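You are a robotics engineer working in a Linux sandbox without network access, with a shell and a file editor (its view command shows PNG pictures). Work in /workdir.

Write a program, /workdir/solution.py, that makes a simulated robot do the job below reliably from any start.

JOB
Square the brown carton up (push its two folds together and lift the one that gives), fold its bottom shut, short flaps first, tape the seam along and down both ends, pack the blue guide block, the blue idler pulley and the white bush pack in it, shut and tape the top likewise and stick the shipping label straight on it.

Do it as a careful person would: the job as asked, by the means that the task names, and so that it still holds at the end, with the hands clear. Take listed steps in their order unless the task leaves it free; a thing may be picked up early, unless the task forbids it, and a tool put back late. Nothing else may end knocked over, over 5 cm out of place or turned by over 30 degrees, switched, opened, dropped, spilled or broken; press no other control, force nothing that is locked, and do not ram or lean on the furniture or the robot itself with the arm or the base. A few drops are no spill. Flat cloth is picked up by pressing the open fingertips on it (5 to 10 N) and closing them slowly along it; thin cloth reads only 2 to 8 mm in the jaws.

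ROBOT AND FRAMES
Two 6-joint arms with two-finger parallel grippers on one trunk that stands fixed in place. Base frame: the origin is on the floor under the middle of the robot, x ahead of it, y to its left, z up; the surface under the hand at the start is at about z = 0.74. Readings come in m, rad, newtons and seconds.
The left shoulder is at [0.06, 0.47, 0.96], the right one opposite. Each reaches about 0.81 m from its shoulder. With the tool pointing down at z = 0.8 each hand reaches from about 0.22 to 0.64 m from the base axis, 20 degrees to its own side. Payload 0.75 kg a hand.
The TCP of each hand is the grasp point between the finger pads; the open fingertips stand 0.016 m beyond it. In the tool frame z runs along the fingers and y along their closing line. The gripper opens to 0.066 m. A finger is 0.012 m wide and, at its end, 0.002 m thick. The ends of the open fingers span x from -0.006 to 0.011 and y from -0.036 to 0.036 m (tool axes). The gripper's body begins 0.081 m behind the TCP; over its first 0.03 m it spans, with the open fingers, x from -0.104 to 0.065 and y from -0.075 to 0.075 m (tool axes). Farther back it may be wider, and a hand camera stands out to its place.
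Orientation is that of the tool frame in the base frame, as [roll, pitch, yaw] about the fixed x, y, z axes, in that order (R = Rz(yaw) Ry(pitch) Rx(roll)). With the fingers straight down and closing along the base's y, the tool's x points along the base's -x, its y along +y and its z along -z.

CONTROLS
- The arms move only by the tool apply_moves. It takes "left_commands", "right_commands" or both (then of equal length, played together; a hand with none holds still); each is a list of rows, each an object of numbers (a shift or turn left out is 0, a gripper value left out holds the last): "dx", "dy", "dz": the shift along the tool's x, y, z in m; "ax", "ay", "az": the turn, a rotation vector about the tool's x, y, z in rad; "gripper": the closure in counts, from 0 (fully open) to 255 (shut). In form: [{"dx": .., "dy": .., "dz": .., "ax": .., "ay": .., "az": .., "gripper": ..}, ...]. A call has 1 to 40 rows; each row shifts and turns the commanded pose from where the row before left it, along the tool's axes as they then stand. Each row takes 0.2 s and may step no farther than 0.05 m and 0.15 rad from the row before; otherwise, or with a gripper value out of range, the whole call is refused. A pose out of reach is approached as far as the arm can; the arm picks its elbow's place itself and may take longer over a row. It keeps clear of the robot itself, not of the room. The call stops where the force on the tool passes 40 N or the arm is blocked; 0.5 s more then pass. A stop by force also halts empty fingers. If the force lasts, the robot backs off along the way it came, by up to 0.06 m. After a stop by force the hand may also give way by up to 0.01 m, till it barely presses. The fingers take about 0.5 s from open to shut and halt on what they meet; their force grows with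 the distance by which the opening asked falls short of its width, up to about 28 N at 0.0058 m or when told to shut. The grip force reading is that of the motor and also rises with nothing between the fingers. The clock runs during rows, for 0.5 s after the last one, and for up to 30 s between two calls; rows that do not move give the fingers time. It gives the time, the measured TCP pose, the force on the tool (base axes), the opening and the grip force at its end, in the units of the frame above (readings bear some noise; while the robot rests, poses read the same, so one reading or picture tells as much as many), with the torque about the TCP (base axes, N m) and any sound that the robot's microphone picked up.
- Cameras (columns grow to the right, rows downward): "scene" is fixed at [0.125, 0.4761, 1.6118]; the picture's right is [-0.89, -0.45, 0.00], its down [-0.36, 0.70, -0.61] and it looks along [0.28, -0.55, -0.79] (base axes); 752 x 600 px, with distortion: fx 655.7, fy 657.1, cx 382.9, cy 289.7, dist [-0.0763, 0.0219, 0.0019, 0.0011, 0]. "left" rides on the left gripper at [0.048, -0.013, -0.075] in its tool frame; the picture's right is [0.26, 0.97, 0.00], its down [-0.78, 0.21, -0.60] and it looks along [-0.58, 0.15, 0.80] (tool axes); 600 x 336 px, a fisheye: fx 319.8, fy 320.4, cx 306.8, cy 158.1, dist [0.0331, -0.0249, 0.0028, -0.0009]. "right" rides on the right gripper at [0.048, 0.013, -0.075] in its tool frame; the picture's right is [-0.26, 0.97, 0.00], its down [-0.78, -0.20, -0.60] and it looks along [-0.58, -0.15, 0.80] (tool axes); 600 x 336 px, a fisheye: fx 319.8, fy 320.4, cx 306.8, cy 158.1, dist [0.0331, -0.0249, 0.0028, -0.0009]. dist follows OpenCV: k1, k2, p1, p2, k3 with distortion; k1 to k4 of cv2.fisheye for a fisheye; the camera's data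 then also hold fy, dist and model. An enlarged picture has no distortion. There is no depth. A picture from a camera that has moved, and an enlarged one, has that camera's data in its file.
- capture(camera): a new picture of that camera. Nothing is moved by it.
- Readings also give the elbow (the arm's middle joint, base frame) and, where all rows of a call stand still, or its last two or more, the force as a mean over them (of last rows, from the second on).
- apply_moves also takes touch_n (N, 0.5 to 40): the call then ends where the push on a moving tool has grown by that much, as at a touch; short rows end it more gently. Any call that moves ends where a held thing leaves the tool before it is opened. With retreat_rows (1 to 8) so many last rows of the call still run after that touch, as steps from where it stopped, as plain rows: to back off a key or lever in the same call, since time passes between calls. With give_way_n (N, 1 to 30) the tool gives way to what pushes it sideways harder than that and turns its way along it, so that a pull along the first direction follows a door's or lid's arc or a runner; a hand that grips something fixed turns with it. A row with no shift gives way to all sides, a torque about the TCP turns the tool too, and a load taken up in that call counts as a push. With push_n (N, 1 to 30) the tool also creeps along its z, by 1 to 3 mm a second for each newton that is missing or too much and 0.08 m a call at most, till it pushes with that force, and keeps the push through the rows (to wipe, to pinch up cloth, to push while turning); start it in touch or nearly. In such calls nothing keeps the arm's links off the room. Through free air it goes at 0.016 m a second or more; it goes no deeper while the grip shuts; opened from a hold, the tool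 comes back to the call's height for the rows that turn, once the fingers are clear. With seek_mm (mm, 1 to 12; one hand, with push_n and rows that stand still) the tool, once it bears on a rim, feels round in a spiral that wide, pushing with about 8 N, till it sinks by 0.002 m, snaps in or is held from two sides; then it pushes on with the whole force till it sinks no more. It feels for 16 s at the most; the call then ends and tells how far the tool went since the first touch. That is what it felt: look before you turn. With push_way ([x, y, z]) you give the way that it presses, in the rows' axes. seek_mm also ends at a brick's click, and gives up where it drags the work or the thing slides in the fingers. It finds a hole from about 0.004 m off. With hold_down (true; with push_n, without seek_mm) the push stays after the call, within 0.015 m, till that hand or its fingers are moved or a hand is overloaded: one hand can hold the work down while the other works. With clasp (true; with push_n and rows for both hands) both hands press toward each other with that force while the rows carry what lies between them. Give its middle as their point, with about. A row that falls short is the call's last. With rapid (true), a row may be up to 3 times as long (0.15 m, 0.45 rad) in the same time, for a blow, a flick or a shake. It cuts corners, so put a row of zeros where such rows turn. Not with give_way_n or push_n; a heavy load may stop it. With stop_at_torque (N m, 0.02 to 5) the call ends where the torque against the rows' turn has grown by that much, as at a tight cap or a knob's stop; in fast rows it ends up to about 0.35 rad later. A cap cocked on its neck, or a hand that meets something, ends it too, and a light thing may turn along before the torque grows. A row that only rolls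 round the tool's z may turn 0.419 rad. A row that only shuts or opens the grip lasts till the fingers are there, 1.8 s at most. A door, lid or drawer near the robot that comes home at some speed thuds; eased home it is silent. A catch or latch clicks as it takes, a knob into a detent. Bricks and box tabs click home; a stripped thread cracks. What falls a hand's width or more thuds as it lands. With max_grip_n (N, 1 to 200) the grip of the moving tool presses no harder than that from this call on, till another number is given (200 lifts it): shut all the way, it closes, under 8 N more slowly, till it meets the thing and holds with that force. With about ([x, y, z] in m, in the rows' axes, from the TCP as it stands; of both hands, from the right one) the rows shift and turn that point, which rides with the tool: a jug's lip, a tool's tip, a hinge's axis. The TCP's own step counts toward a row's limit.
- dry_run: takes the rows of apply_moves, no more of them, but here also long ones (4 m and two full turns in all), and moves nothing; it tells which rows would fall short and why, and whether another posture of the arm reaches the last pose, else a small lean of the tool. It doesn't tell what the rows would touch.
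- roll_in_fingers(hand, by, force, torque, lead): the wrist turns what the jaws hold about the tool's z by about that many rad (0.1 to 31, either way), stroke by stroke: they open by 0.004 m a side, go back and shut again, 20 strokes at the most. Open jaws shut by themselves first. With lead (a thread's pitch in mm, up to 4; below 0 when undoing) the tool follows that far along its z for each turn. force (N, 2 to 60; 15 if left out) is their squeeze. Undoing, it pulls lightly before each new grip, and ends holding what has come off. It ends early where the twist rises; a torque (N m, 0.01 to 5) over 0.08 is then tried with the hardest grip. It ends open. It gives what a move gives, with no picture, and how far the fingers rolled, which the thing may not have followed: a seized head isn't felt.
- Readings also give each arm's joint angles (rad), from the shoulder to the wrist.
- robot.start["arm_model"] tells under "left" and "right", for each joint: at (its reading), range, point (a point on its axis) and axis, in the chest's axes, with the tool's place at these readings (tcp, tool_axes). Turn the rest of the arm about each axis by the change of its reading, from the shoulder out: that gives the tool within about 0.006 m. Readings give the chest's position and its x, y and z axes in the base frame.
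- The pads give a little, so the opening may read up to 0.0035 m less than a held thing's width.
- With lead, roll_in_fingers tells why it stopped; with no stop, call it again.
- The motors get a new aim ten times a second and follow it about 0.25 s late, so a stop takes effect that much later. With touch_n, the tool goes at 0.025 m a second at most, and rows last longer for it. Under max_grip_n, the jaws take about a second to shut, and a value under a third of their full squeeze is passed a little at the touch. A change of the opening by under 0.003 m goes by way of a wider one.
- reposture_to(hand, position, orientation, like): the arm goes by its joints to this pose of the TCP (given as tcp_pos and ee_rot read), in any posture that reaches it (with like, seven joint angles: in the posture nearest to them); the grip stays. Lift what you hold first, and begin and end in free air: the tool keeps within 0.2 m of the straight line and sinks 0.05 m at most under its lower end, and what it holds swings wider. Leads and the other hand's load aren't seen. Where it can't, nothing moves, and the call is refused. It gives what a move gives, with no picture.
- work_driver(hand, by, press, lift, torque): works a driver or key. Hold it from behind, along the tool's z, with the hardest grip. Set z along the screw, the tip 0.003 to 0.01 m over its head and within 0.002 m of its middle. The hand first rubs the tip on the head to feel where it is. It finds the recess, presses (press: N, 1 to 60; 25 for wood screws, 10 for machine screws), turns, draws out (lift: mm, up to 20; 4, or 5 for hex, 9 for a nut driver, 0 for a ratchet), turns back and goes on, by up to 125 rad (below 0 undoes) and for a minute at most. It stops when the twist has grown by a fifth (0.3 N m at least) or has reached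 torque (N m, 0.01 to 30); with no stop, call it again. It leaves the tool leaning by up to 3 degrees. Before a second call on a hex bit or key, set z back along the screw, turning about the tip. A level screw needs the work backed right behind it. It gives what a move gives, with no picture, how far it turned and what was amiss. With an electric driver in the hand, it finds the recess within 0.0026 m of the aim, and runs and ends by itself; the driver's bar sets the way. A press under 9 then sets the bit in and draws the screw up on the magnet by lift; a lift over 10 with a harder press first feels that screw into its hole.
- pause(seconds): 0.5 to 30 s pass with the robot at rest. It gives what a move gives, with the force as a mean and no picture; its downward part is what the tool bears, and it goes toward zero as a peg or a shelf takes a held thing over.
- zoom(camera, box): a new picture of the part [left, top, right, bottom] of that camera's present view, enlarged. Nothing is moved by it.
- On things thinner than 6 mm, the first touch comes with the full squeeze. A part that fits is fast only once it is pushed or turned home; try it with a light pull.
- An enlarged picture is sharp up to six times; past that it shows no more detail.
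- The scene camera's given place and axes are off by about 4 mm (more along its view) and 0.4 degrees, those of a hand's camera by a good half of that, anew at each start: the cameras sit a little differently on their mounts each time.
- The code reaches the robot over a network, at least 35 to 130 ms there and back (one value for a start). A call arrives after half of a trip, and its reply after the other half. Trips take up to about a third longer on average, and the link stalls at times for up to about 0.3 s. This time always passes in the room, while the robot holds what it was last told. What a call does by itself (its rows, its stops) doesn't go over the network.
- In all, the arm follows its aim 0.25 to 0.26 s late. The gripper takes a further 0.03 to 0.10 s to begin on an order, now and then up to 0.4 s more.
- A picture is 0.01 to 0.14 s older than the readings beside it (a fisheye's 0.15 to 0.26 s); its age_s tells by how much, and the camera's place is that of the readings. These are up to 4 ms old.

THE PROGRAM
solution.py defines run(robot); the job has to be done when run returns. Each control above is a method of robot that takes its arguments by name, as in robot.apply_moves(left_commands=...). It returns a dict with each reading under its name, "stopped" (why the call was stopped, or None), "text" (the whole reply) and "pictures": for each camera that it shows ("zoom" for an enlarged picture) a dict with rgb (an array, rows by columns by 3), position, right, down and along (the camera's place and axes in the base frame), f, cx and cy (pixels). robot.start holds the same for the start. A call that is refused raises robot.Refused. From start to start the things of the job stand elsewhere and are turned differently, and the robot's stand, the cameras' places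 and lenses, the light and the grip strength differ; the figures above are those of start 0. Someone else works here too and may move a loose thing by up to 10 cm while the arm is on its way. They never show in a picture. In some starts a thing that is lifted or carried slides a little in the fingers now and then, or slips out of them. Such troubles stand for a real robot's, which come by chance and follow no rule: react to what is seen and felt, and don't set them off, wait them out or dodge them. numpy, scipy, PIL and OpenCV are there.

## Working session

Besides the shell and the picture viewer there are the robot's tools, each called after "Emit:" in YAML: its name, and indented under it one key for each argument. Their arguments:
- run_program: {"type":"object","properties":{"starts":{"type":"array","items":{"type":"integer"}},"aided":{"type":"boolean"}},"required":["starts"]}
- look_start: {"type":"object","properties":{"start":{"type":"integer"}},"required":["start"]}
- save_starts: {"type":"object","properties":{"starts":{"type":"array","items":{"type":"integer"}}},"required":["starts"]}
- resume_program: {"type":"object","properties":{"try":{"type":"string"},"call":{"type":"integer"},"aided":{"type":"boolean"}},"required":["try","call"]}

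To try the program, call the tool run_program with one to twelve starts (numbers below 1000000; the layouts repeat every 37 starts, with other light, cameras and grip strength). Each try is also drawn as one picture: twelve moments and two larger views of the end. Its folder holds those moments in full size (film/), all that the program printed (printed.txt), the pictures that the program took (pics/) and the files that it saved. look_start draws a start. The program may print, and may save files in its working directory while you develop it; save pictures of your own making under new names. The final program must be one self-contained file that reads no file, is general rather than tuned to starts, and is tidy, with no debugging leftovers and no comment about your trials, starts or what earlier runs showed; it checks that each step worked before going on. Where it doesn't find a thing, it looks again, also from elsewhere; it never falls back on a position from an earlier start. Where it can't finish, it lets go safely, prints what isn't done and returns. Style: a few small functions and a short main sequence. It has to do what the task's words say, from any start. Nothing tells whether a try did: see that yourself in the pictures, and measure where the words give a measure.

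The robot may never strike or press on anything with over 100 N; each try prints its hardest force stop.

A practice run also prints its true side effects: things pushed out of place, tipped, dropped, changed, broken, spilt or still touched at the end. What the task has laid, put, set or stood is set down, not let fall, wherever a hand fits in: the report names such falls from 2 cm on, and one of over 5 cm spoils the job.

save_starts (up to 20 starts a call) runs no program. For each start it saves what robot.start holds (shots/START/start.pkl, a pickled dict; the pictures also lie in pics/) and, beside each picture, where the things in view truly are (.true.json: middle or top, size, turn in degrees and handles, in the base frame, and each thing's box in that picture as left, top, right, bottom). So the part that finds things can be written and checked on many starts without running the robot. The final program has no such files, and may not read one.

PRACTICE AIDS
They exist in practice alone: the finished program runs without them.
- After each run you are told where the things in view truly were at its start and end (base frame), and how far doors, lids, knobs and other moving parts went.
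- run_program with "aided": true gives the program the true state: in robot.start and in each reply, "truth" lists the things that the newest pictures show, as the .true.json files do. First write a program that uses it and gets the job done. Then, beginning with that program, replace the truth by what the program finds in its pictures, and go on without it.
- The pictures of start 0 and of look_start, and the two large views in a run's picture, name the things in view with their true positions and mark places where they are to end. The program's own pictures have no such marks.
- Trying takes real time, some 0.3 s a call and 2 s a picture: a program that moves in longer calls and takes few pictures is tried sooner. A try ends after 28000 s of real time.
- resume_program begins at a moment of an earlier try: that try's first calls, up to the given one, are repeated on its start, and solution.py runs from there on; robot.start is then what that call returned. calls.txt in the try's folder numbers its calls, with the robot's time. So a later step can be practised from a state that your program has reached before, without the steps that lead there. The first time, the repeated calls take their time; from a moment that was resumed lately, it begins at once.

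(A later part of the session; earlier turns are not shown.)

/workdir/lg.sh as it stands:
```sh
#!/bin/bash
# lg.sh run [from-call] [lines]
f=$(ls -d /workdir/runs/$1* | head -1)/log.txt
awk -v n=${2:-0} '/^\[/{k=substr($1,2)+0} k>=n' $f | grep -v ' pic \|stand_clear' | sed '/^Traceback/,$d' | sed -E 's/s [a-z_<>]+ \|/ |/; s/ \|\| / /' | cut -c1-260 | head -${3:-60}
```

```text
truly, at the start (base frame, m): brown carton middle [0.36, -0.084, 0.742], turned -58.0 degrees; blue guide block middle [0.453, 0.202, 0.754], turned -91.0 degrees; brown carton inside top [0.322, -0.108, 0.828], turned -58.0 degrees; blue idler pulley middle [0.298, 0.298, 0.753], turned 28.0 degrees; white bush pack middle [0.432, 0.282, 0.755], turned 14.0 degrees; shipping label middle [0.589, 0.118, 0.815], turned -125.0 degrees; brown carton left wall middle [0.341, -0.054, 0.749], turned to 2.0 degrees (shut 90.0, open 0.0); brown carton left bottom flap middle [0.265, -0.101, 0.749], turned to 0.0 degrees (shut 90.0, open 0.0); brown carton front bottom flap middle [0.28, -0.133, 0.742], turned to 0.0 degrees (shut 90.0, open 0.0); brown carton left top flap middle [0.418, -0.007, 0.749], turned to 0.0 degrees (shut 90.0, open 0.0); brown carton back wall middle [0.449, -0.229, 0.752], turned to 178.0 degrees (shut 90.0, open 0.0); brown carton back bottom flap middle [0.369, -0.278, 0.752], turned to 0.0 degrees (shut 90.0, open 0.0); brown carton front top flap middle [0.44, -0.035, 0.742], turned to 0.0 degrees (shut 90.0, open 0.0); brown carton back top flap middle [0.529, -0.179, 0.752], turned to 0.0 degrees (shut 90.0, open 0.0); label feeder middle [0.61, 0.103, 0.777], turned -125.0 degrees
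truly, at the end (base frame, m): brown carton middle [0.464, -0.114, 0.792], turned -51.0 degrees; shipping label middle [0.431, -0.145, 0.846], turned -142.0 degrees; red tape gun middle [0.552, -0.473, 0.769], turned 8.0 degrees; brown carton right top flap middle [0.446, -0.232, 0.839], turned to 90.0 degrees (shut 90.0, open 0.0); brown carton right wall middle [0.474, -0.265, 0.792], turned to 88.8 degrees (shut 90.0, open 0.0); brown carton back top flap middle [0.364, -0.199, 0.843], turned to 90.0 degrees (shut 90.0, open 0.0); brown carton back wall middle [0.331, -0.226, 0.792], turned to 91.2 degrees (shut 90.0, open 0.0); brown carton front top flap middle [0.43, -0.141, 0.843], turned to 90.3 degrees (shut 90.0, open 0.0); brown carton left top flap middle [0.348, -0.109, 0.838], turned to 91.7 degrees (shut 90.0, open 0.0)
truly, parts that move: brown carton left wall turns from 90 (shut) to 0 (open) degrees: 2 at the start, 2 to 135 on the way, 88.8 at the end; brown carton left bottom flap turns from 90 (shut) to 0 (open) degrees: 0 at the start, 0 to 150.5 on the way, 89.7 at the end; brown carton front bottom flap turns from 90 (shut) to 0 (open) degrees: 0 at the start, 0 to 90.4 on the way, 90 at the end; brown carton left top flap turns from 90 (shut) to 0 (open) degrees: 0 at the start, 0 to 150.5 on the way, 91.7 at the end; brown carton back wall turns from 90 (shut) to 0 (open) degrees: 178 at the start, 45 to 178 on the way, 91.2 at the end; brown carton back bottom flap turns from 90 (shut) to 0 (open) degrees: 0 at the start, 0 to 90.5 on the way, 90 at the end; brown carton front top flap turns from 90 (shut) to 0 (open) degrees: 0 at the start, -0.3 to 90.4 on the way, 90.3 at the end; brown carton back top flap turns from 90 (shut) to 0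 (open) degrees: 0 at the start, -0.4 to 90.3 on the way, 90 at the end
DONE 1362s call 539 C 397,-170,792 y39 up90 p0 w89 bt90 ft90 lt91 rt90

start 116: the program ran to its end; ended at 1229 s after 491 calls; force stops 0; side effects: none; picture: runs/113_start116/film.png
truly, at the start (base frame, m): brown carton middle [0.41, -0.029, 0.742], turned -76.0 degrees; blue guide block middle [0.357, 0.188, 0.754], turned 62.0 degrees; brown carton inside top [0.367, -0.04, 0.828], turned -76.0 degrees; blue idler pulley middle [0.416, 0.351, 0.753], turned 60.0 degrees; white bush pack middle [0.319, 0.318, 0.755], turned 113.0 degrees; shipping label middle [0.529, 0.192, 0.815], turned -82.0 degrees; brown carton left bottom flap middle [0.314, -0.016, 0.749], turned to 0.0 degrees (shut 90.0, open 0.0); brown carton front bottom flap middle [0.319, -0.051, 0.742], turned to 0.0 degrees (shut 90.0, open 0.0); brown carton left wall middle [0.401, 0.005, 0.749], turned to 2.0 degrees (shut 90.0, open 0.0); label feeder middle [0.555, 0.196, 0.777], turned -82.0 degrees; brown carton back bottom flap middle [0.36, -0.216, 0.752], turned to 0.0 degrees (shut 90.0, open 0.0); brown carton back wall middle [0.451, -0.194, 0.752], turned to 178.0 degrees (shut 90.0, open 0.0); brown carton left top flap middle [0.489, 0.027, 0.749], turned to 0.0 degrees (shut 90.0, open 0.0); brown carton front top flap middle [0.501, -0.006, 0.742], turned to 0.0 degrees (shut 90.0, open 0.0); brown carton back top flap middle [0.542, -0.171, 0.752], turned to 0.0 degrees (shut 90.0, open 0.0); red tape gun middle [0.46, -0.422, 0.769], turned 6.0 degrees
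truly, at the end (base frame, m): brown carton middle [0.461, -0.101, 0.792], turned -51.0 degrees; shipping label middle [0.428, -0.136, 0.845], turned -141.0 degrees; red tape gun middle [0.46, -0.415, 0.769], turned 12.0 degrees; brown carton right top flap middle [0.444, -0.22, 0.836], turned to 94.1 degrees (shut 90.0, open 0.0); brown carton right wall middle [0.472, -0.252, 0.792], turned to 87.9 degrees (shut 90.0, open 0.0); brown carton back top flap middle [0.363, -0.188, 0.843], turned to 90.1 degrees (shut 90.0, open 0.0); brown carton back wall middle [0.329, -0.215, 0.792], turned to 92.1 degrees (shut 90.0, open 0.0); brown carton front top flap middle [0.427, -0.128, 0.843], turned to 90.3 degrees (shut 90.0, open 0.0); brown carton left top flap middle [0.347, -0.096, 0.838], turned to 90.9 degrees (shut 90.0, open 0.0); brown carton left wall middle [0.318, -0.063, 0.792], turned to 87.9 degrees (shut 90.0, open 0.0)
truly, parts that move: brown carton left bottom flap turns from 90 (shut) to 0 (open) degrees: 0 at the start, 0 to 150 on the way, 89.7 at the end; brown carton front bottom flap turns from 90 (shut) to 0 (open) degrees: 0 at the start, 0 to 90.3 on the way, 90 at the end; brown carton left wall turns from 90 (shut) to 0 (open) degrees: 2 at the start, 2 to 135 on the way, 87.9 at the end; brown carton back bottom flap turns from 90 (shut) to 0 (open) degrees: 0 at the start, 0 to 90.4 on the way, 90 at the end; brown carton back wall turns from 90 (shut) to 0 (open) degrees: 178 at the start, 45 to 178 on the way, 92.1 at the end; brown carton left top flap turns from 90 (shut) to 0 (open) degrees: 0 at the start, 0 to 149 on the way, 90.9 at the end; brown carton front top flap turns from 90 (shut) to 0 (open) degrees: 0 at the start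, -0.5 to 90.3 on the way, 90.3 at the end; brown carton back top flap turns from 90 (shut) to 0 (open) degrees: 0 at the start, -2.1 to 90.4 on the way, 90.1 at the end
DONE 1228s call 491 C 395,-158,792 y39 up90 p0 w88 bt90 ft90 lt90 rt94

start 117: the program ran to its end; ended at 1270 s after 512 calls; force stops 0; side effects: none; picture: runs/113_start117/film.png
truly, at the start (base frame, m): brown carton middle [0.47, -0.165, 0.742], turned -90.0 degrees; blue guide block middle [0.43, 0.058, 0.754], turned 64.0 degrees; brown carton inside top [0.425, -0.165, 0.828], turned -90.0 degrees; blue idler pulley middle [0.343, 0.202, 0.753], turned 3.0 degrees; white bush pack middle [0.459, 0.184, 0.755], turned -126.0 degrees; shipping label middle [0.585, 0.07, 0.815], turned -90.0 degrees; brown carton left bottom flap middle [0.38, -0.13, 0.749], turned to 0.0 degrees (shut 90.0, open 0.0); brown carton front bottom flap middle [0.376, -0.165, 0.742], turned to 0.0 degrees (shut 90.0, open 0.0); brown carton left wall middle [0.47, -0.13, 0.749], turned to 2.0 degrees (shut 90.0, open 0.0); brown carton back bottom flap middle [0.376, -0.335, 0.752], turned to 0.0 degrees (shut 90.0, open 0.0); brown carton left top flap middle [0.56, -0.13, 0.749], turned to 0.0 degrees (shut 90.0, open 0.0); brown carton back wall middle [0.47, -0.335, 0.752], turned to 178.0 degrees (shut 90.0, open 0.0); brown carton front top flap middle [0.564, -0.165, 0.742], turned to 0.0 degrees (shut 90.0, open 0.0); brown carton right bottom flap middle [0.38, -0.37, 0.745], turned to -0.0 degrees (shut 90.0, open 0.0); brown carton right wall middle [0.47, -0.37, 0.745], turned to 2.0 degrees (shut 90.0, open 0.0); brown carton back top flap middle [0.564, -0.335, 0.752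], turned to 0.0 degrees (shut 90.0, open 0.0)
truly, at the end (base frame, m): brown carton middle [0.466, -0.113, 0.792], turned -54.0 degrees; shipping label middle [0.429, -0.139, 0.845], turned -145.0 degrees; red tape gun middle [0.487, -0.582, 0.769], turned 7.0 degrees; brown carton right wall middle [0.469, -0.264, 0.792], turned to 88.8 degrees (shut 90.0, open 0.0); brown carton right top flap middle [0.443, -0.229, 0.839], turned to 90.1 degrees (shut 90.0, open 0.0); brown carton back top flap middle [0.363, -0.192, 0.843], turned to 90.1 degrees (shut 90.0, open 0.0); brown carton back wall middle [0.328, -0.218, 0.792], turned to 91.2 degrees (shut 90.0, open 0.0); brown carton front top flap middle [0.431, -0.138, 0.843], turned to 90.3 degrees (shut 90.0, open 0.0)
truly, parts that move: brown carton left bottom flap turns from 90 (shut) to 0 (open) degrees: 0 at the start, 0 to 151.3 on the way, 89.7 at the end; brown carton front bottom flap turns from 90 (shut) to 0 (open) degrees: 0 at the start, 0 to 90.4 on the way, 90 at the end; brown carton left wall turns from 90 (shut) to 0 (open) degrees: 2 at the start, 2 to 135 on the way, 88.8 at the end; brown carton back bottom flap turns from 90 (shut) to 0 (open) degrees: 0 at the start, 0 to 90.5 on the way, 90 at the end; brown carton left top flap turns from 90 (shut) to 0 (open) degrees: 0 at the start, 0 to 151.3 on the way, 92.3 at the end; brown carton back wall turns from 90 (shut) to 0 (open) degrees: 178 at the start, 45 to 178 on the way, 91.2 at the end; brown carton front top flap turns from 90 (shut) to 0 (open) degrees: 0 at the start, -0.4 to 90.4 on the way, 90.3 at the end; brown carton right bottom flap turns from 90 (shut) to 0 (open) degrees: -0 at the start, -0 to 156.6 on the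 way, 89.7 at the end
DONE 1270s call 512 C 397,-166,792 y36 up90 p0 w89 bt90 ft90 rt90

start 118: the program ran to its end; ended at 1242 s after 519 calls; force stops 0; side effects: none; picture: runs/113_start118/film.png
truly, at the start (base frame, m): brown carton middle [0.512, -0.151, 0.742], turned -94.0 degrees; blue guide block middle [0.336, 0.079, 0.754], turned 101.0 degrees; brown carton inside top [0.468, -0.148, 0.828], turned -94.0 degrees; blue idler pulley middle [0.432, 0.199, 0.753], turned 135.0 degrees; white bush pack middle [0.479, 0.063, 0.755], turned 103.0 degrees; shipping label middle [0.585, 0.12, 0.815], turned -90.0 degrees; brown carton left bottom flap middle [0.425, -0.11, 0.749], turned to 0.0 degrees (shut 90.0, open 0.0); brown carton front bottom flap middle [0.419, -0.145, 0.742], turned to 0.0 degrees (shut 90.0, open 0.0); brown carton back bottom flap middle [0.408, -0.314, 0.752], turned to 0.0 degrees (shut 90.0, open 0.0); brown carton left wall middle [0.514, -0.116, 0.749], turned to 2.0 degrees (shut 90.0, open 0.0); brown carton back wall middle [0.501, -0.32, 0.752], turned to 178.0 degrees (shut 90.0, open 0.0); brown carton left top flap middle [0.604, -0.121, 0.749], turned to 0.0 degrees (shut 90.0, open 0.0); brown carton front top flap middle [0.606, -0.157, 0.742], turned to 0.0 degrees (shut 90.0, open 0.0); label feeder middle [0.611, 0.12, 0.777], turned -90.0 degrees
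truly, at the end (base frame, m): brown carton middle [0.462, -0.107, 0.792], turned -53.0 degrees; shipping label middle [0.432, -0.136, 0.845], turned -143.0 degrees; red tape gun middle [0.485, -0.532, 0.769], turned 10.0 degrees; brown carton right top flap middle [0.441, -0.224, 0.839], turned to 90.2 degrees (shut 90.0, open 0.0); brown carton right wall middle [0.467, -0.258, 0.792], turned to 88.9 degrees (shut 90.0, open 0.0); brown carton back top flap middle [0.36, -0.188, 0.843], turned to 90.1 degrees (shut 90.0, open 0.0); brown carton back wall middle [0.326, -0.214, 0.792], turned to 91.1 degrees (shut 90.0, open 0.0); brown carton front top flap middle [0.428, -0.133, 0.843], turned to 90.3 degrees (shut 90.0, open 0.0); brown carton left top flap middle [0.347, -0.097, 0.838], turned to 92.1 degrees (shut 90.0, open 0.0)
truly, parts that move: brown carton left bottom flap turns from 90 (shut) to 0 (open) degrees: 0 at the start, 0 to 150.7 on the way, 89.7 at the end; brown carton front bottom flap turns from 90 (shut) to 0 (open) degrees: 0 at the start, 0 to 90.3 on the way, 90 at the end; brown carton back bottom flap turns from 90 (shut) to 0 (open) degrees: 0 at the start, 0 to 90.5 on the way, 90 at the end; brown carton left wall turns from 90 (shut) to 0 (open) degrees: 2 at the start, 2 to 135 on the way, 88.9 at the end; brown carton back wall turns from 90 (shut) to 0 (open) degrees: 178 at the start, 45 to 178 on the way, 91.1 at the end; brown carton left top flap turns from 90 (shut) to 0 (open) degrees: 0 at the start, 0 to 151.1 on the way, 92.1 at the end; brown carton front top flap turns from 90 (shut) to 0 (open) degrees: 0 at the start, -0.3 to 90.4 on the way, 90.3 at the end; brown carton back top flap turns from 90 (shut) to 0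 (open) degrees: 0 at the start, -1 to 90.3 on the way, 90.1 at the end
DONE 1242s call 519 C 394,-161,792 y37 up90 p0 w89 bt90 ft90 lt92 rt90

start 119: the program ran to its end; ended at 1279 s after 512 calls; force stops 0; side effects: none; picture: runs/113_start119/film.png
truly, at the start (base frame, m): brown carton middle [0.463, -0.121, 0.742], turned -95.0 degrees; blue guide block middle [0.334, 0.073, 0.754], turned -71.0 degrees; brown carton inside top [0.419, -0.117, 0.828], turned -95.0 degrees; blue idler pulley middle [0.316, 0.175, 0.753], turned -105.0 degrees; white bush pack middle [0.403, 0.222, 0.755], turned 66.0 degrees; shipping label middle [0.527, 0.203, 0.815], turned -95.0 degrees; brown carton left bottom flap middle [0.377, -0.079, 0.749], turned to 0.0 degrees (shut 90.0, open 0.0); brown carton front bottom flap middle [0.37, -0.113, 0.742], turned to 0.0 degrees (shut 90.0, open 0.0); brown carton left wall middle [0.466, -0.086, 0.749], turned to 2.0 degrees (shut 90.0, open 0.0); brown carton back bottom flap middle [0.355, -0.282, 0.752], turned to 0.0 degrees (shut 90.0, open 0.0); brown carton back wall middle [0.449, -0.29, 0.752], turned to 178.0 degrees (shut 90.0, open 0.0); brown carton left top flap middle [0.556, -0.094, 0.749], turned to 0.0 degrees (shut 90.0, open 0.0); brown carton front top flap middle [0.557, -0.129, 0.742], turned to 0.0 degrees (shut 90.0, open 0.0); label feeder middle [0.552, 0.201, 0.777], turned -95.0 degrees; brown carton back top flap middle [0.542, -0.298, 0.752], turned to 0.0 degrees (shut 90.0, open 0.0)
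truly, at the end (base frame, m): brown carton middle [0.461, -0.103, 0.792], turned -51.0 degrees; shipping label middle [0.421, -0.133, 0.845], turned -140.0 degrees; red tape gun middle [0.492, -0.569, 0.769], turned 21.0 degrees; brown carton right wall middle [0.471, -0.254, 0.792], turned to 88.8 degrees (shut 90.0, open 0.0); brown carton right top flap middle [0.443, -0.221, 0.839], turned to 90.0 degrees (shut 90.0, open 0.0); brown carton back top flap middle [0.362, -0.188, 0.843], turned to 90.1 degrees (shut 90.0, open 0.0); brown carton back wall middle [0.328, -0.215, 0.792], turned to 91.2 degrees (shut 90.0, open 0.0); brown carton front top flap middle [0.427, -0.13, 0.843], turned to 90.3 degrees (shut 90.0, open 0.0)
truly, parts that move: brown carton left bottom flap turns from 90 (shut) to 0 (open) degrees: 0 at the start, 0 to 149.8 on the way, 89.7 at the end; brown carton front bottom flap turns from 90 (shut) to 0 (open) degrees: 0 at the start, 0 to 90.3 on the way, 90 at the end; brown carton left wall turns from 90 (shut) to 0 (open) degrees: 2 at the start, 2 to 135 on the way, 88.8 at the end; brown carton back bottom flap turns from 90 (shut) to 0 (open) degrees: 0 at the start, 0 to 90.5 on the way, 90 at the end; brown carton back wall turns from 90 (shut) to 0 (open) degrees: 178 at the start, 45 to 178 on the way, 91.2 at the end; brown carton left top flap turns from 90 (shut) to 0 (open) degrees: 0 at the start, 0 to 150.8 on the way, 91.9 at the end; brown carton front top flap turns from 90 (shut) to 0 (open) degrees: 0 at the start, -0.3 to 90.4 on the way, 90.3 at the end; brown carton back top flap turns from 90 (shut) to 0 (open) degrees: 0 at the start, -1.2 to 90.3 on the way, 90.1 at the end
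DONE 1279s call 512 C 394,-159,792 y39 up90 p0 w89 bt90 ft90 rt90

start 120: the program ran to its end; ended at 1283 s after 516 calls; force stops 0; side effects: none; picture: runs/113_start120/film.png
truly, at the start (base frame, m): brown carton middle [0.457, -0.167, 0.742], turned -99.0 degrees; blue guide block middle [0.442, 0.02, 0.754], turned -86.0 degrees; brown carton inside top [0.413, -0.161, 0.829], turned -99.0 degrees; blue idler pulley middle [0.422, 0.248, 0.753], turned 8.0 degrees; white bush pack middle [0.354, 0.153, 0.755], turned -24.0 degrees; shipping label middle [0.583, 0.036, 0.815], turned -98.0 degrees; brown carton back bottom flap middle [0.338, -0.321, 0.752], turned to 0.0 degrees (shut 90.0, open 0.0); brown carton front bottom flap middle [0.364, -0.153, 0.742], turned to 0.0 degrees (shut 90.0, open 0.0); brown carton left bottom flap middle [0.373, -0.119, 0.749], turned to 0.0 degrees (shut 90.0, open 0.0); brown carton back wall middle [0.431, -0.335, 0.752], turned to 178.0 degrees (shut 90.0, open 0.0); brown carton left wall middle [0.462, -0.133, 0.749], turned to 2.0 degrees (shut 90.0, open 0.0); brown carton back top flap middle [0.524, -0.349, 0.752], turned to 0.0 degrees (shut 90.0, open 0.0); brown carton front top flap middle [0.55, -0.182, 0.742], turned to 0.0 degrees (shut 90.0, open 0.0); brown carton left top flap middle [0.551, -0.146, 0.749], turned to 0.0 degrees (shut 90.0, open 0.0); label feeder middle [0.609, 0.032, 0.777], turned -98.0 degrees
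truly, at the end (base frame, m): brown carton middle [0.459, -0.11, 0.792], turned -52.0 degrees; shipping label middle [0.43, -0.142, 0.845], turned -143.0 degrees; red tape gun middle [0.547, -0.543, 0.769], turned 26.0 degrees; brown carton right wall middle [0.466, -0.261, 0.792], turned to 88.8 degrees (shut 90.0, open 0.0); brown carton right top flap middle [0.439, -0.227, 0.839], turned to 90.3 degrees (shut 90.0, open 0.0); brown carton back top flap middle [0.358, -0.193, 0.843], turned to 90.1 degrees (shut 90.0, open 0.0); brown carton back wall middle [0.324, -0.219, 0.792], turned to 91.2 degrees (shut 90.0, open 0.0); brown carton front top flap middle [0.424, -0.136, 0.843], turned to 90.3 degrees (shut 90.0, open 0.0)
truly, parts that move: brown carton back bottom flap turns from 90 (shut) to 0 (open) degrees: 0 at the start, 0 to 90.5 on the way, 90 at the end; brown carton front bottom flap turns from 90 (shut) to 0 (open) degrees: 0 at the start, 0 to 90.4 on the way, 90 at the end; brown carton left bottom flap turns from 90 (shut) to 0 (open) degrees: 0 at the start, 0 to 151 on the way, 89.7 at the end; brown carton back wall turns from 90 (shut) to 0 (open) degrees: 178 at the start, 45.5 to 178 on the way, 91.2 at the end; brown carton left wall turns from 90 (shut) to 0 (open) degrees: 2 at the start, 2 to 134.5 on the way, 88.8 at the end; brown carton back top flap turns from 90 (shut) to 0 (open) degrees: 0 at the start, -0.7 to 90.3 on the way, 90.1 at the end; brown carton front top flap turns from 90 (shut) to 0 (open) degrees: 0 at the start, -0.3 to 90.4 on the way, 90.3 at the end; brown carton left top flap turns from 90 (shut) to 0 (open) degrees: 0 at the start, 0 to 150.9 on the way, 92 at the end
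DONE 1283s call 516 C 391,-165,792 y38 up90 p0 w89 bt90 ft90 rt90

start 126: the program ran to its end; ended at 1358 s after 552 calls; force stops 0; side effects: none; picture: runs/113_start126/film.png
truly, at the start (base frame, m): brown carton middle [0.474, -0.139, 0.742], turned -84.0 degrees; blue guide block middle [0.478, 0.048, 0.754], turned -79.0 degrees; brown carton inside top [0.43, -0.144, 0.828], turned -84.0 degrees; blue idler pulley middle [0.378, 0.195, 0.753], turned 120.0 degrees; white bush pack middle [0.456, 0.157, 0.755], turned -85.0 degrees; shipping label middle [0.614, 0.207, 0.815], turned -119.0 degrees; brown carton left bottom flap middle [0.381, -0.113, 0.749], turned to 0.0 degrees (shut 90.0, open 0.0); brown carton front bottom flap middle [0.381, -0.148, 0.742], turned to 0.0 degrees (shut 90.0, open 0.0); brown carton left wall middle [0.471, -0.104, 0.749], turned to 2.0 degrees (shut 90.0, open 0.0); brown carton back bottom flap middle [0.398, -0.318, 0.752], turned to 0.0 degrees (shut 90.0, open 0.0); brown carton left top flap middle [0.56, -0.095, 0.749], turned to 0.0 degrees (shut 90.0, open 0.0); brown carton front top flap middle [0.568, -0.13, 0.742], turned to 0.0 degrees (shut 90.0, open 0.0); brown carton back wall middle [0.491, -0.308, 0.752], turned to 178.0 degrees (shut 90.0, open 0.0); brown carton back top flap middle [0.584, -0.299, 0.752], turned to 0.0 degrees (shut 90.0, open 0.0)
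truly, at the end (base frame, m): brown carton middle [0.454, -0.114, 0.792], turned -53.0 degrees; shipping label middle [0.418, -0.147, 0.845], turned -144.0 degrees; red tape gun middle [0.584, -0.494, 0.769], turned 27.0 degrees; brown carton right wall middle [0.46, -0.267, 0.792], turned to 87.8 degrees (shut 90.0, open 0.0); brown carton right top flap middle [0.433, -0.233, 0.838], turned to 91.3 degrees (shut 90.0, open 0.0); brown carton back top flap middle [0.354, -0.198, 0.843], turned to 90.0 degrees (shut 90.0, open 0.0); brown carton front top flap middle [0.42, -0.14, 0.843], turned to 90.3 degrees (shut 90.0, open 0.0); brown carton back wall middle [0.319, -0.223, 0.792], turned to 92.2 degrees (shut 90.0, open 0.0); brown carton front bottom flap middle [0.42, -0.14, 0.742], turned to 90.0 degrees (shut 90.0, open 0.0); brown carton left top flap middle [0.341, -0.105, 0.838], turned to 91.8 degrees (shut 90.0, open 0.0)
truly, parts that move: brown carton left bottom flap turns from 90 (shut) to 0 (open) degrees: 0 at the start, 0 to 150.5 on the way, 89.8 at the end; brown carton front bottom flap turns from 90 (shut) to 0 (open) degrees: 0 at the start, 0 to 90.3 on the way, 90 at the end; brown carton left wall turns from 90 (shut) to 0 (open) degrees: 2 at the start, 2 to 135 on the way, 87.8 at the end; brown carton back bottom flap turns from 90 (shut) to 0 (open) degrees: 0 at the start, 0 to 90.4 on the way, 90 at the end; brown carton left top flap turns from 90 (shut) to 0 (open) degrees: 0 at the start, 0 to 150.5 on the way, 91.8 at the end; brown carton front top flap turns from 90 (shut) to 0 (open) degrees: 0 at the start, -0.1 to 90.4 on the way, 90.3 at the end; brown carton back wall turns from 90 (shut) to 0 (open) degrees: 178 at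 the start, 45 to 178 on the way, 92.2 at the end; brown carton back top flap turns from 90 (shut) to 0 (open) degrees: 0 at the start, -1.9 to 90.3 on the way, 90 at the end
DONE 1358s call 552 C 387,-169,792 y37 up90 p0 w88 bt90 fb90 ft90 lt91 rt91

start 127: the program ran to its end; ended at 888 s after 395 calls; force stops 0; side effects: spare wheel on the floor; spare wheel was dropped, not set down; picture: runs/113_start127/film.png
truly, at the start (base frame, m): blue guide block middle [0.395, 0.125, 0.754], turned -87.0 degrees; brown carton inside top [0.425, -0.065, 0.828], turned -90.0 degrees; blue idler pulley middle [0.314, 0.251, 0.753], turned 6.0 degrees; white bush pack middle [0.502, 0.228, 0.755], turned -177.0 degrees; shipping label middle [0.585, 0.17, 0.815], turned -90.0 degrees; brown carton front bottom flap middle [0.376, -0.065, 0.742], turned to 0.0 degrees (shut 90.0, open 0.0); brown carton left bottom flap middle [0.38, -0.03, 0.749], turned to 0.0 degrees (shut 90.0, open 0.0); brown carton back bottom flap middle [0.376, -0.235, 0.752], turned to 0.0 degrees (shut 90.0, open 0.0); brown carton left wall middle [0.47, -0.03, 0.749], turned to 2.0 degrees (shut 90.0, open 0.0); brown carton right bottom flap middle [0.38, -0.27, 0.745], turned to -0.0 degrees (shut 90.0, open 0.0); brown carton back wall middle [0.47, -0.235, 0.752], turned to 178.0 degrees (shut 90.0, open 0.0); brown carton right wall middle [0.47, -0.27, 0.745], turned to 2.0 degrees (shut 90.0, open 0.0); brown carton left top flap middle [0.56, -0.03, 0.749], turned to 0.0 degrees (shut 90.0, open 0.0); brown carton front top flap middle [0.564, -0.065, 0.742], turned to 0.0 degrees (shut 90.0, open 0.0); brown carton back top flap middle [0.564, -0.235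, 0.752], turned to 0.0 degrees (shut 90.0, open 0.0); brown carton right top flap middle [0.56, -0.27, 0.745], turned to -0.0 degrees (shut 90.0, open 0.0)
truly, at the end (base frame, m): brown carton middle [0.461, 0.028, 0.792], turned -72.0 degrees; blue guide block middle [0.414, 0.002, 0.761], turned 20.0 degrees; brown carton inside top [0.378, 0.001, 0.748], turned -72.0 degrees; white bush pack middle [0.502, 0.228, 0.755], turned -177.0 degrees; shipping label middle [0.585, 0.17, 0.815], turned -90.0 degrees; red tape gun middle [0.494, -0.62, 0.769], turned 0.0 degrees; brown carton left top flap middle [0.342, 0.114, 0.882], turned to 0.0 degrees (shut 90.0, open 0.0); brown carton right top flap middle [0.417, -0.118, 0.882], turned to -0.0 degrees (shut 90.0, open 0.0)
truly, parts that move: brown carton front bottom flap turns from 90 (shut) to 0 (open) degrees: 0 at the start, 0 to 90.3 on the way, 90.2 at the end; brown carton left bottom flap turns from 90 (shut) to 0 (open) degrees: 0 at the start, 0 to 149.9 on the way, 90 at the end; brown carton back bottom flap turns from 90 (shut) to 0 (open) degrees: 0 at the start, 0 to 90.4 on the way, 90.3 at the end; brown carton left wall turns from 90 (shut) to 0 (open) degrees: 2 at the start, 2 to 135 on the way, 87.7 at the end; brown carton right bottom flap turns from 90 (shut) to 0 (open) degrees: -0 at the start, -0 to 157.3 on the way, 90 at the end; brown carton back wall turns from 90 (shut) to 0 (open) degrees: 178 at the start, 45 to 178 on the way, 92.3 at the end; brown carton right wall turns from 90 (shut) to 0 (open) degrees: 2 at the start, 2 to 135 on the way, 87.7 at the end; brown carton left top flap turns from 90 (shut) to 0 (open) degrees: 0 at the start, 0 to 0 on the way, 0 at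 the end
  ! call 97 lay_gun<put_gun stopped in row 10 (right hand): the held thing left the tool {'heard': 'thud'}
  ! call 313 pick<fetch stopped in row 12 (left hand): the held thing left the tool {'heard': 'thud, thud'}
RETRY step 10 call 351: the idler pulley is not to be seen
FAILED step 10 call 395 888s: the idler pulley is not to be seen C 380,-2,792 y18 up90 p0 w88

start 129: the program ran to its end; ended at 1364 s after 554 calls; force stops 0; side effects: none; picture: runs/113_start129/film.png
truly, at the start (base frame, m): brown carton middle [0.432, -0.145, 0.742], turned -83.0 degrees; blue guide block middle [0.393, 0.131, 0.754], turned -91.0 degrees; brown carton inside top [0.388, -0.151, 0.828], turned -83.0 degrees; blue idler pulley middle [0.296, 0.038, 0.753], turned 131.0 degrees; white bush pack middle [0.413, 0.258, 0.755], turned 106.0 degrees; shipping label middle [0.565, 0.106, 0.815], turned -102.0 degrees; brown carton front bottom flap middle [0.339, -0.156, 0.742], turned to 0.0 degrees (shut 90.0, open 0.0); brown carton left bottom flap middle [0.339, -0.121, 0.749], turned to 0.0 degrees (shut 90.0, open 0.0); brown carton left wall middle [0.428, -0.111, 0.749], turned to 2.0 degrees (shut 90.0, open 0.0); brown carton back bottom flap middle [0.359, -0.325, 0.752], turned to 0.0 degrees (shut 90.0, open 0.0); brown carton back wall middle [0.452, -0.314, 0.752], turned to 178.0 degrees (shut 90.0, open 0.0); brown carton right bottom flap middle [0.367, -0.36, 0.745], turned to -0.0 degrees (shut 90.0, open 0.0); brown carton right wall middle [0.456, -0.349, 0.745], turned to 2.0 degrees (shut 90.0, open 0.0); brown carton left top flap middle [0.517, -0.1, 0.749], turned to 0.0 degrees (shut 90.0, open 0.0); brown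 carton front top flap middle [0.525, -0.134, 0.742], turned to 0.0 degrees (shut 90.0, open 0.0); brown carton back top flap middle [0.545, -0.303, 0.752], turned to 0.0 degrees (shut 90.0, open 0.0)
truly, at the end (base frame, m): brown carton middle [0.455, -0.108, 0.792], turned -51.0 degrees; shipping label middle [0.421, -0.136, 0.845], turned -143.0 degrees; red tape gun middle [0.505, -0.506, 0.769], turned 14.0 degrees; brown carton right top flap middle [0.437, -0.225, 0.836], turned to 93.7 degrees (shut 90.0, open 0.0); brown carton right wall middle [0.465, -0.259, 0.792], turned to 88.8 degrees (shut 90.0, open 0.0); brown carton back top flap middle [0.355, -0.192, 0.843], turned to 90.2 degrees (shut 90.0, open 0.0); brown carton back wall middle [0.322, -0.219, 0.792], turned to 91.2 degrees (shut 90.0, open 0.0); brown carton front top flap middle [0.422, -0.135, 0.843], turned to 90.3 degrees (shut 90.0, open 0.0); brown carton left top flap middle [0.34, -0.101, 0.838], turned to 91.7 degrees (shut 90.0, open 0.0)
truly, parts that move: brown carton front bottom flap turns from 90 (shut) to 0 (open) degrees: 0 at the start, 0 to 90.4 on the way, 90 at the end; brown carton left bottom flap turns from 90 (shut) to 0 (open) degrees: 0 at the start, 0 to 150.3 on the way, 89.7 at the end; brown carton left wall turns from 90 (shut) to 0 (open) degrees: 2 at the start, 2 to 135 on the way, 88.8 at the end; brown carton back bottom flap turns from 90 (shut) to 0 (open) degrees: 0 at the start, 0 to 90.4 on the way, 90 at the end; brown carton back wall turns from 90 (shut) to 0 (open) degrees: 178 at the start, 45 to 178 on the way, 91.2 at the end; brown carton right bottom flap turns from 90 (shut) to 0 (open) degrees: -0 at the start, -0 to 153.4 on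 the way, 89.7 at the end; brown carton right wall turns from 90 (shut) to 0 (open) degrees: 2 at the start, 2 to 135 on the way, 88.8 at the end; brown carton left top flap turns from 90 (shut) to 0 (open) degrees: 0 at the start, 0 to 150.1 on the way, 91.7 at the end
  ! call 358 pick<fetch stopped in row 12 (left hand): the held thing left the tool {}
  ! call 373 pick<fetch stopped in row 2 (left hand): the held thing left the tool {}
DONE 1364s call 554 C 389,-163,792 y39 up90 p-0 w89 bt90 ft90 lt91 rt93
```

```bash
cd /workdir && ./lg.sh 113_start127 300 40
```

```text
[301] 720 | l 330,471,1050 e 0,1,-0 f 3,-1,0 o66 C? 379,-2,792 y18 up90 p0 w88
    see carton190/0 376,-3 y19.0 m0.57 ERR -3,-1 y1.1
[303] 721 C? 379,-2,792 y18 up90 p0 w88
[304] 724 | l 255,265,1033 e 3,1,-1 f -3,1,-1 o66 C 380,-2,792 y18 up90 p0 w88 bb90 fb90 ft1 lb90
    see idler pulley26/0 311,250 y63.0 m0.92 ERR -3,-1 y57.0
    see idler pulley54/90 311,250 y-148.0 m0.42 ERR -3,-1 y26.0
[307] 730 | l 271,279,983 e -0,-1,1 f 3,-2,2 o66 C 380,-2,792 y18 up90 p0 w88 bb90 fb90 ft1 lb90
    see idler pulley26/0 312,252 y-119.5 m0.95 ERR -2,1 y54.5
    see idler pulley54/90 312,252 y63.0 m0.57 ERR -2,1 y57.0
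[310] 734 | l 312,253,878 e 1,1,0 f -1,-1,2 o66 C 380,-2,792 y18 up90 p-0 w88 bb90 fb90 ft1 lb90 rb90
[311] 735 | l 312,253,783 e 1,1,-0 f 0,0,1 o66 C 380,-2,792 y18 up90 p-0 w88 bb90 fb90 ft1 lb90 rb90
[312] 737 | l 311,252,747 e -1,0,-1 f 1,-0,2 o66 C 380,-2,792 y18 up90 p-0 w88 bb90 fb90 ft1 lb90 rb90
  ! call 313 pick<fetch stopped in row 12 (left hand): the held thing left the tool {'heard': 'thud, thud'}
[313] 741 | l 287,256,873 e 0,0,0 f 1,-1,0 o0 C 380,-2,792 y18 up90 p-0 w88 bb90 fb90 ft1 lb90 rb90
[314] 743 | l 313,250,879 e 1,-2,1 f 0,-1,-3 o66 C 380,-2,792 y18 up90 p-0 w88 bb90 fb90 ft1 lb90 rb90
[317] 747 C 380,-2,792 y18 up90 p0 w88 ft1 lb90
[318] 750 | l 251,265,1036 e 1,3,2 f -4,1,-1 o66 C 380,-2,792 y18 up90 p0 w88 bb90 fb90 ft1 lb90
[320] 751 C 380,-2,792 y18 up90 p0 w88 bb90 fb90 ft1 lb90
[321] 754 | l 258,304,1025 e 0,1,4 f 3,-1,1 o66 C 380,-2,792 y18 up90 p0 w88 bb90 fb90 ft1 lb90
[323] 755 C 380,-2,792 y18 up90 p0 w88 bb90 fb90 ft1 lb90
[324] 758 | l 264,127,1017 e -0,1,-4 f -4,3,-1 o66 C 380,-2,792 y18 up90 p-0 w88 bb90 fb90 ft1 lb90 rb90
[326] 760 C 380,-2,792 y18 up90 p-0 w88 bb90 fb90 ft1 lb90 rb90
[327] 765 | l 566,278,1022 e -0,2,-3 f -5,-0,-1 o66 C 380,-2,792 y18 up90 p-0 w88 fb90 ft1 lb90
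[329] 766 C 380,-2,792 y18 up90 p-0 w88 fb90 ft1 lb90
[330] 769 | l 562,86,1023 e 1,-1,-2 f -7,3,-1 o66 C 380,-2,792 y18 up90 p0 w88 fb90 ft1 lb90 rb90
[333] 776 | l 327,469,1050 e -3,-1,0 f 3,1,1 o66 C 380,-2,792 y18 up90 p-0 w88
[334] 780 | r 268,-124,1014 e 5,2,-7 f -3,-3,-1 o66 C 380,-2,792 y18 up90 p-0 w88 bb90 fb90 ft1 lb90 rb90
[336] 781 C 380,-2,792 y18 up90 p-0 w88 bb90 fb90 ft1 lb90 rb90
[337] 785 | r 557,-93,1024 e -4,-6,-1 f -7,-3,-2 o66 C 379,-2,792 y18 up90 p-0 w88 bb90 fb90 ft1 rb90
[339] 786 C 379,-2,792 y18 up90 p-0 w88 bb90 fb90 ft1 rb90
[340] 791 | r 256,-330,1025 e -1,-2,4 f 4,0,-1 o66 C 379,-2,792 y18 up90 p-0 w88 bb90 ft1 rb90
[342] 792 C 379,-2,792 y18 up90 p-0 w88 bb90 ft1 rb90
[343] 796 | r 565,-305,1021 e -3,-1,-4 f -5,0,0 o66 C 379,-2,792 y18 up90 p-0 w88 ft1 rb90
[345] 797 C 379,-2,792 y18 up90 p-0 w88 ft1 rb90
[346] 801 | r 278,-502,1020 e 1,3,-1 f 3,-2,0 o66 C 380,-2,792 y18 up90 p0 w88
[348] 802 C 380,-2,792 y18 up90 p0 w88
[349] 806 | r 549,-509,1026 e -1,0,-2 f -4,1,-1 o66 C 380,-2,792 y18 up90 p0 w88
RETRY step 10 call 351: the idler pulley is not to be seen
    pack:1739<fetch:1728<pick:1022<hover_and_look:1004<find_good:997<find:788
[352] 813 | r 330,-470,1054 e -0,0,4 f 3,-0,1 o66 C 380,-2,792 y18 up90 p0 w88
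```

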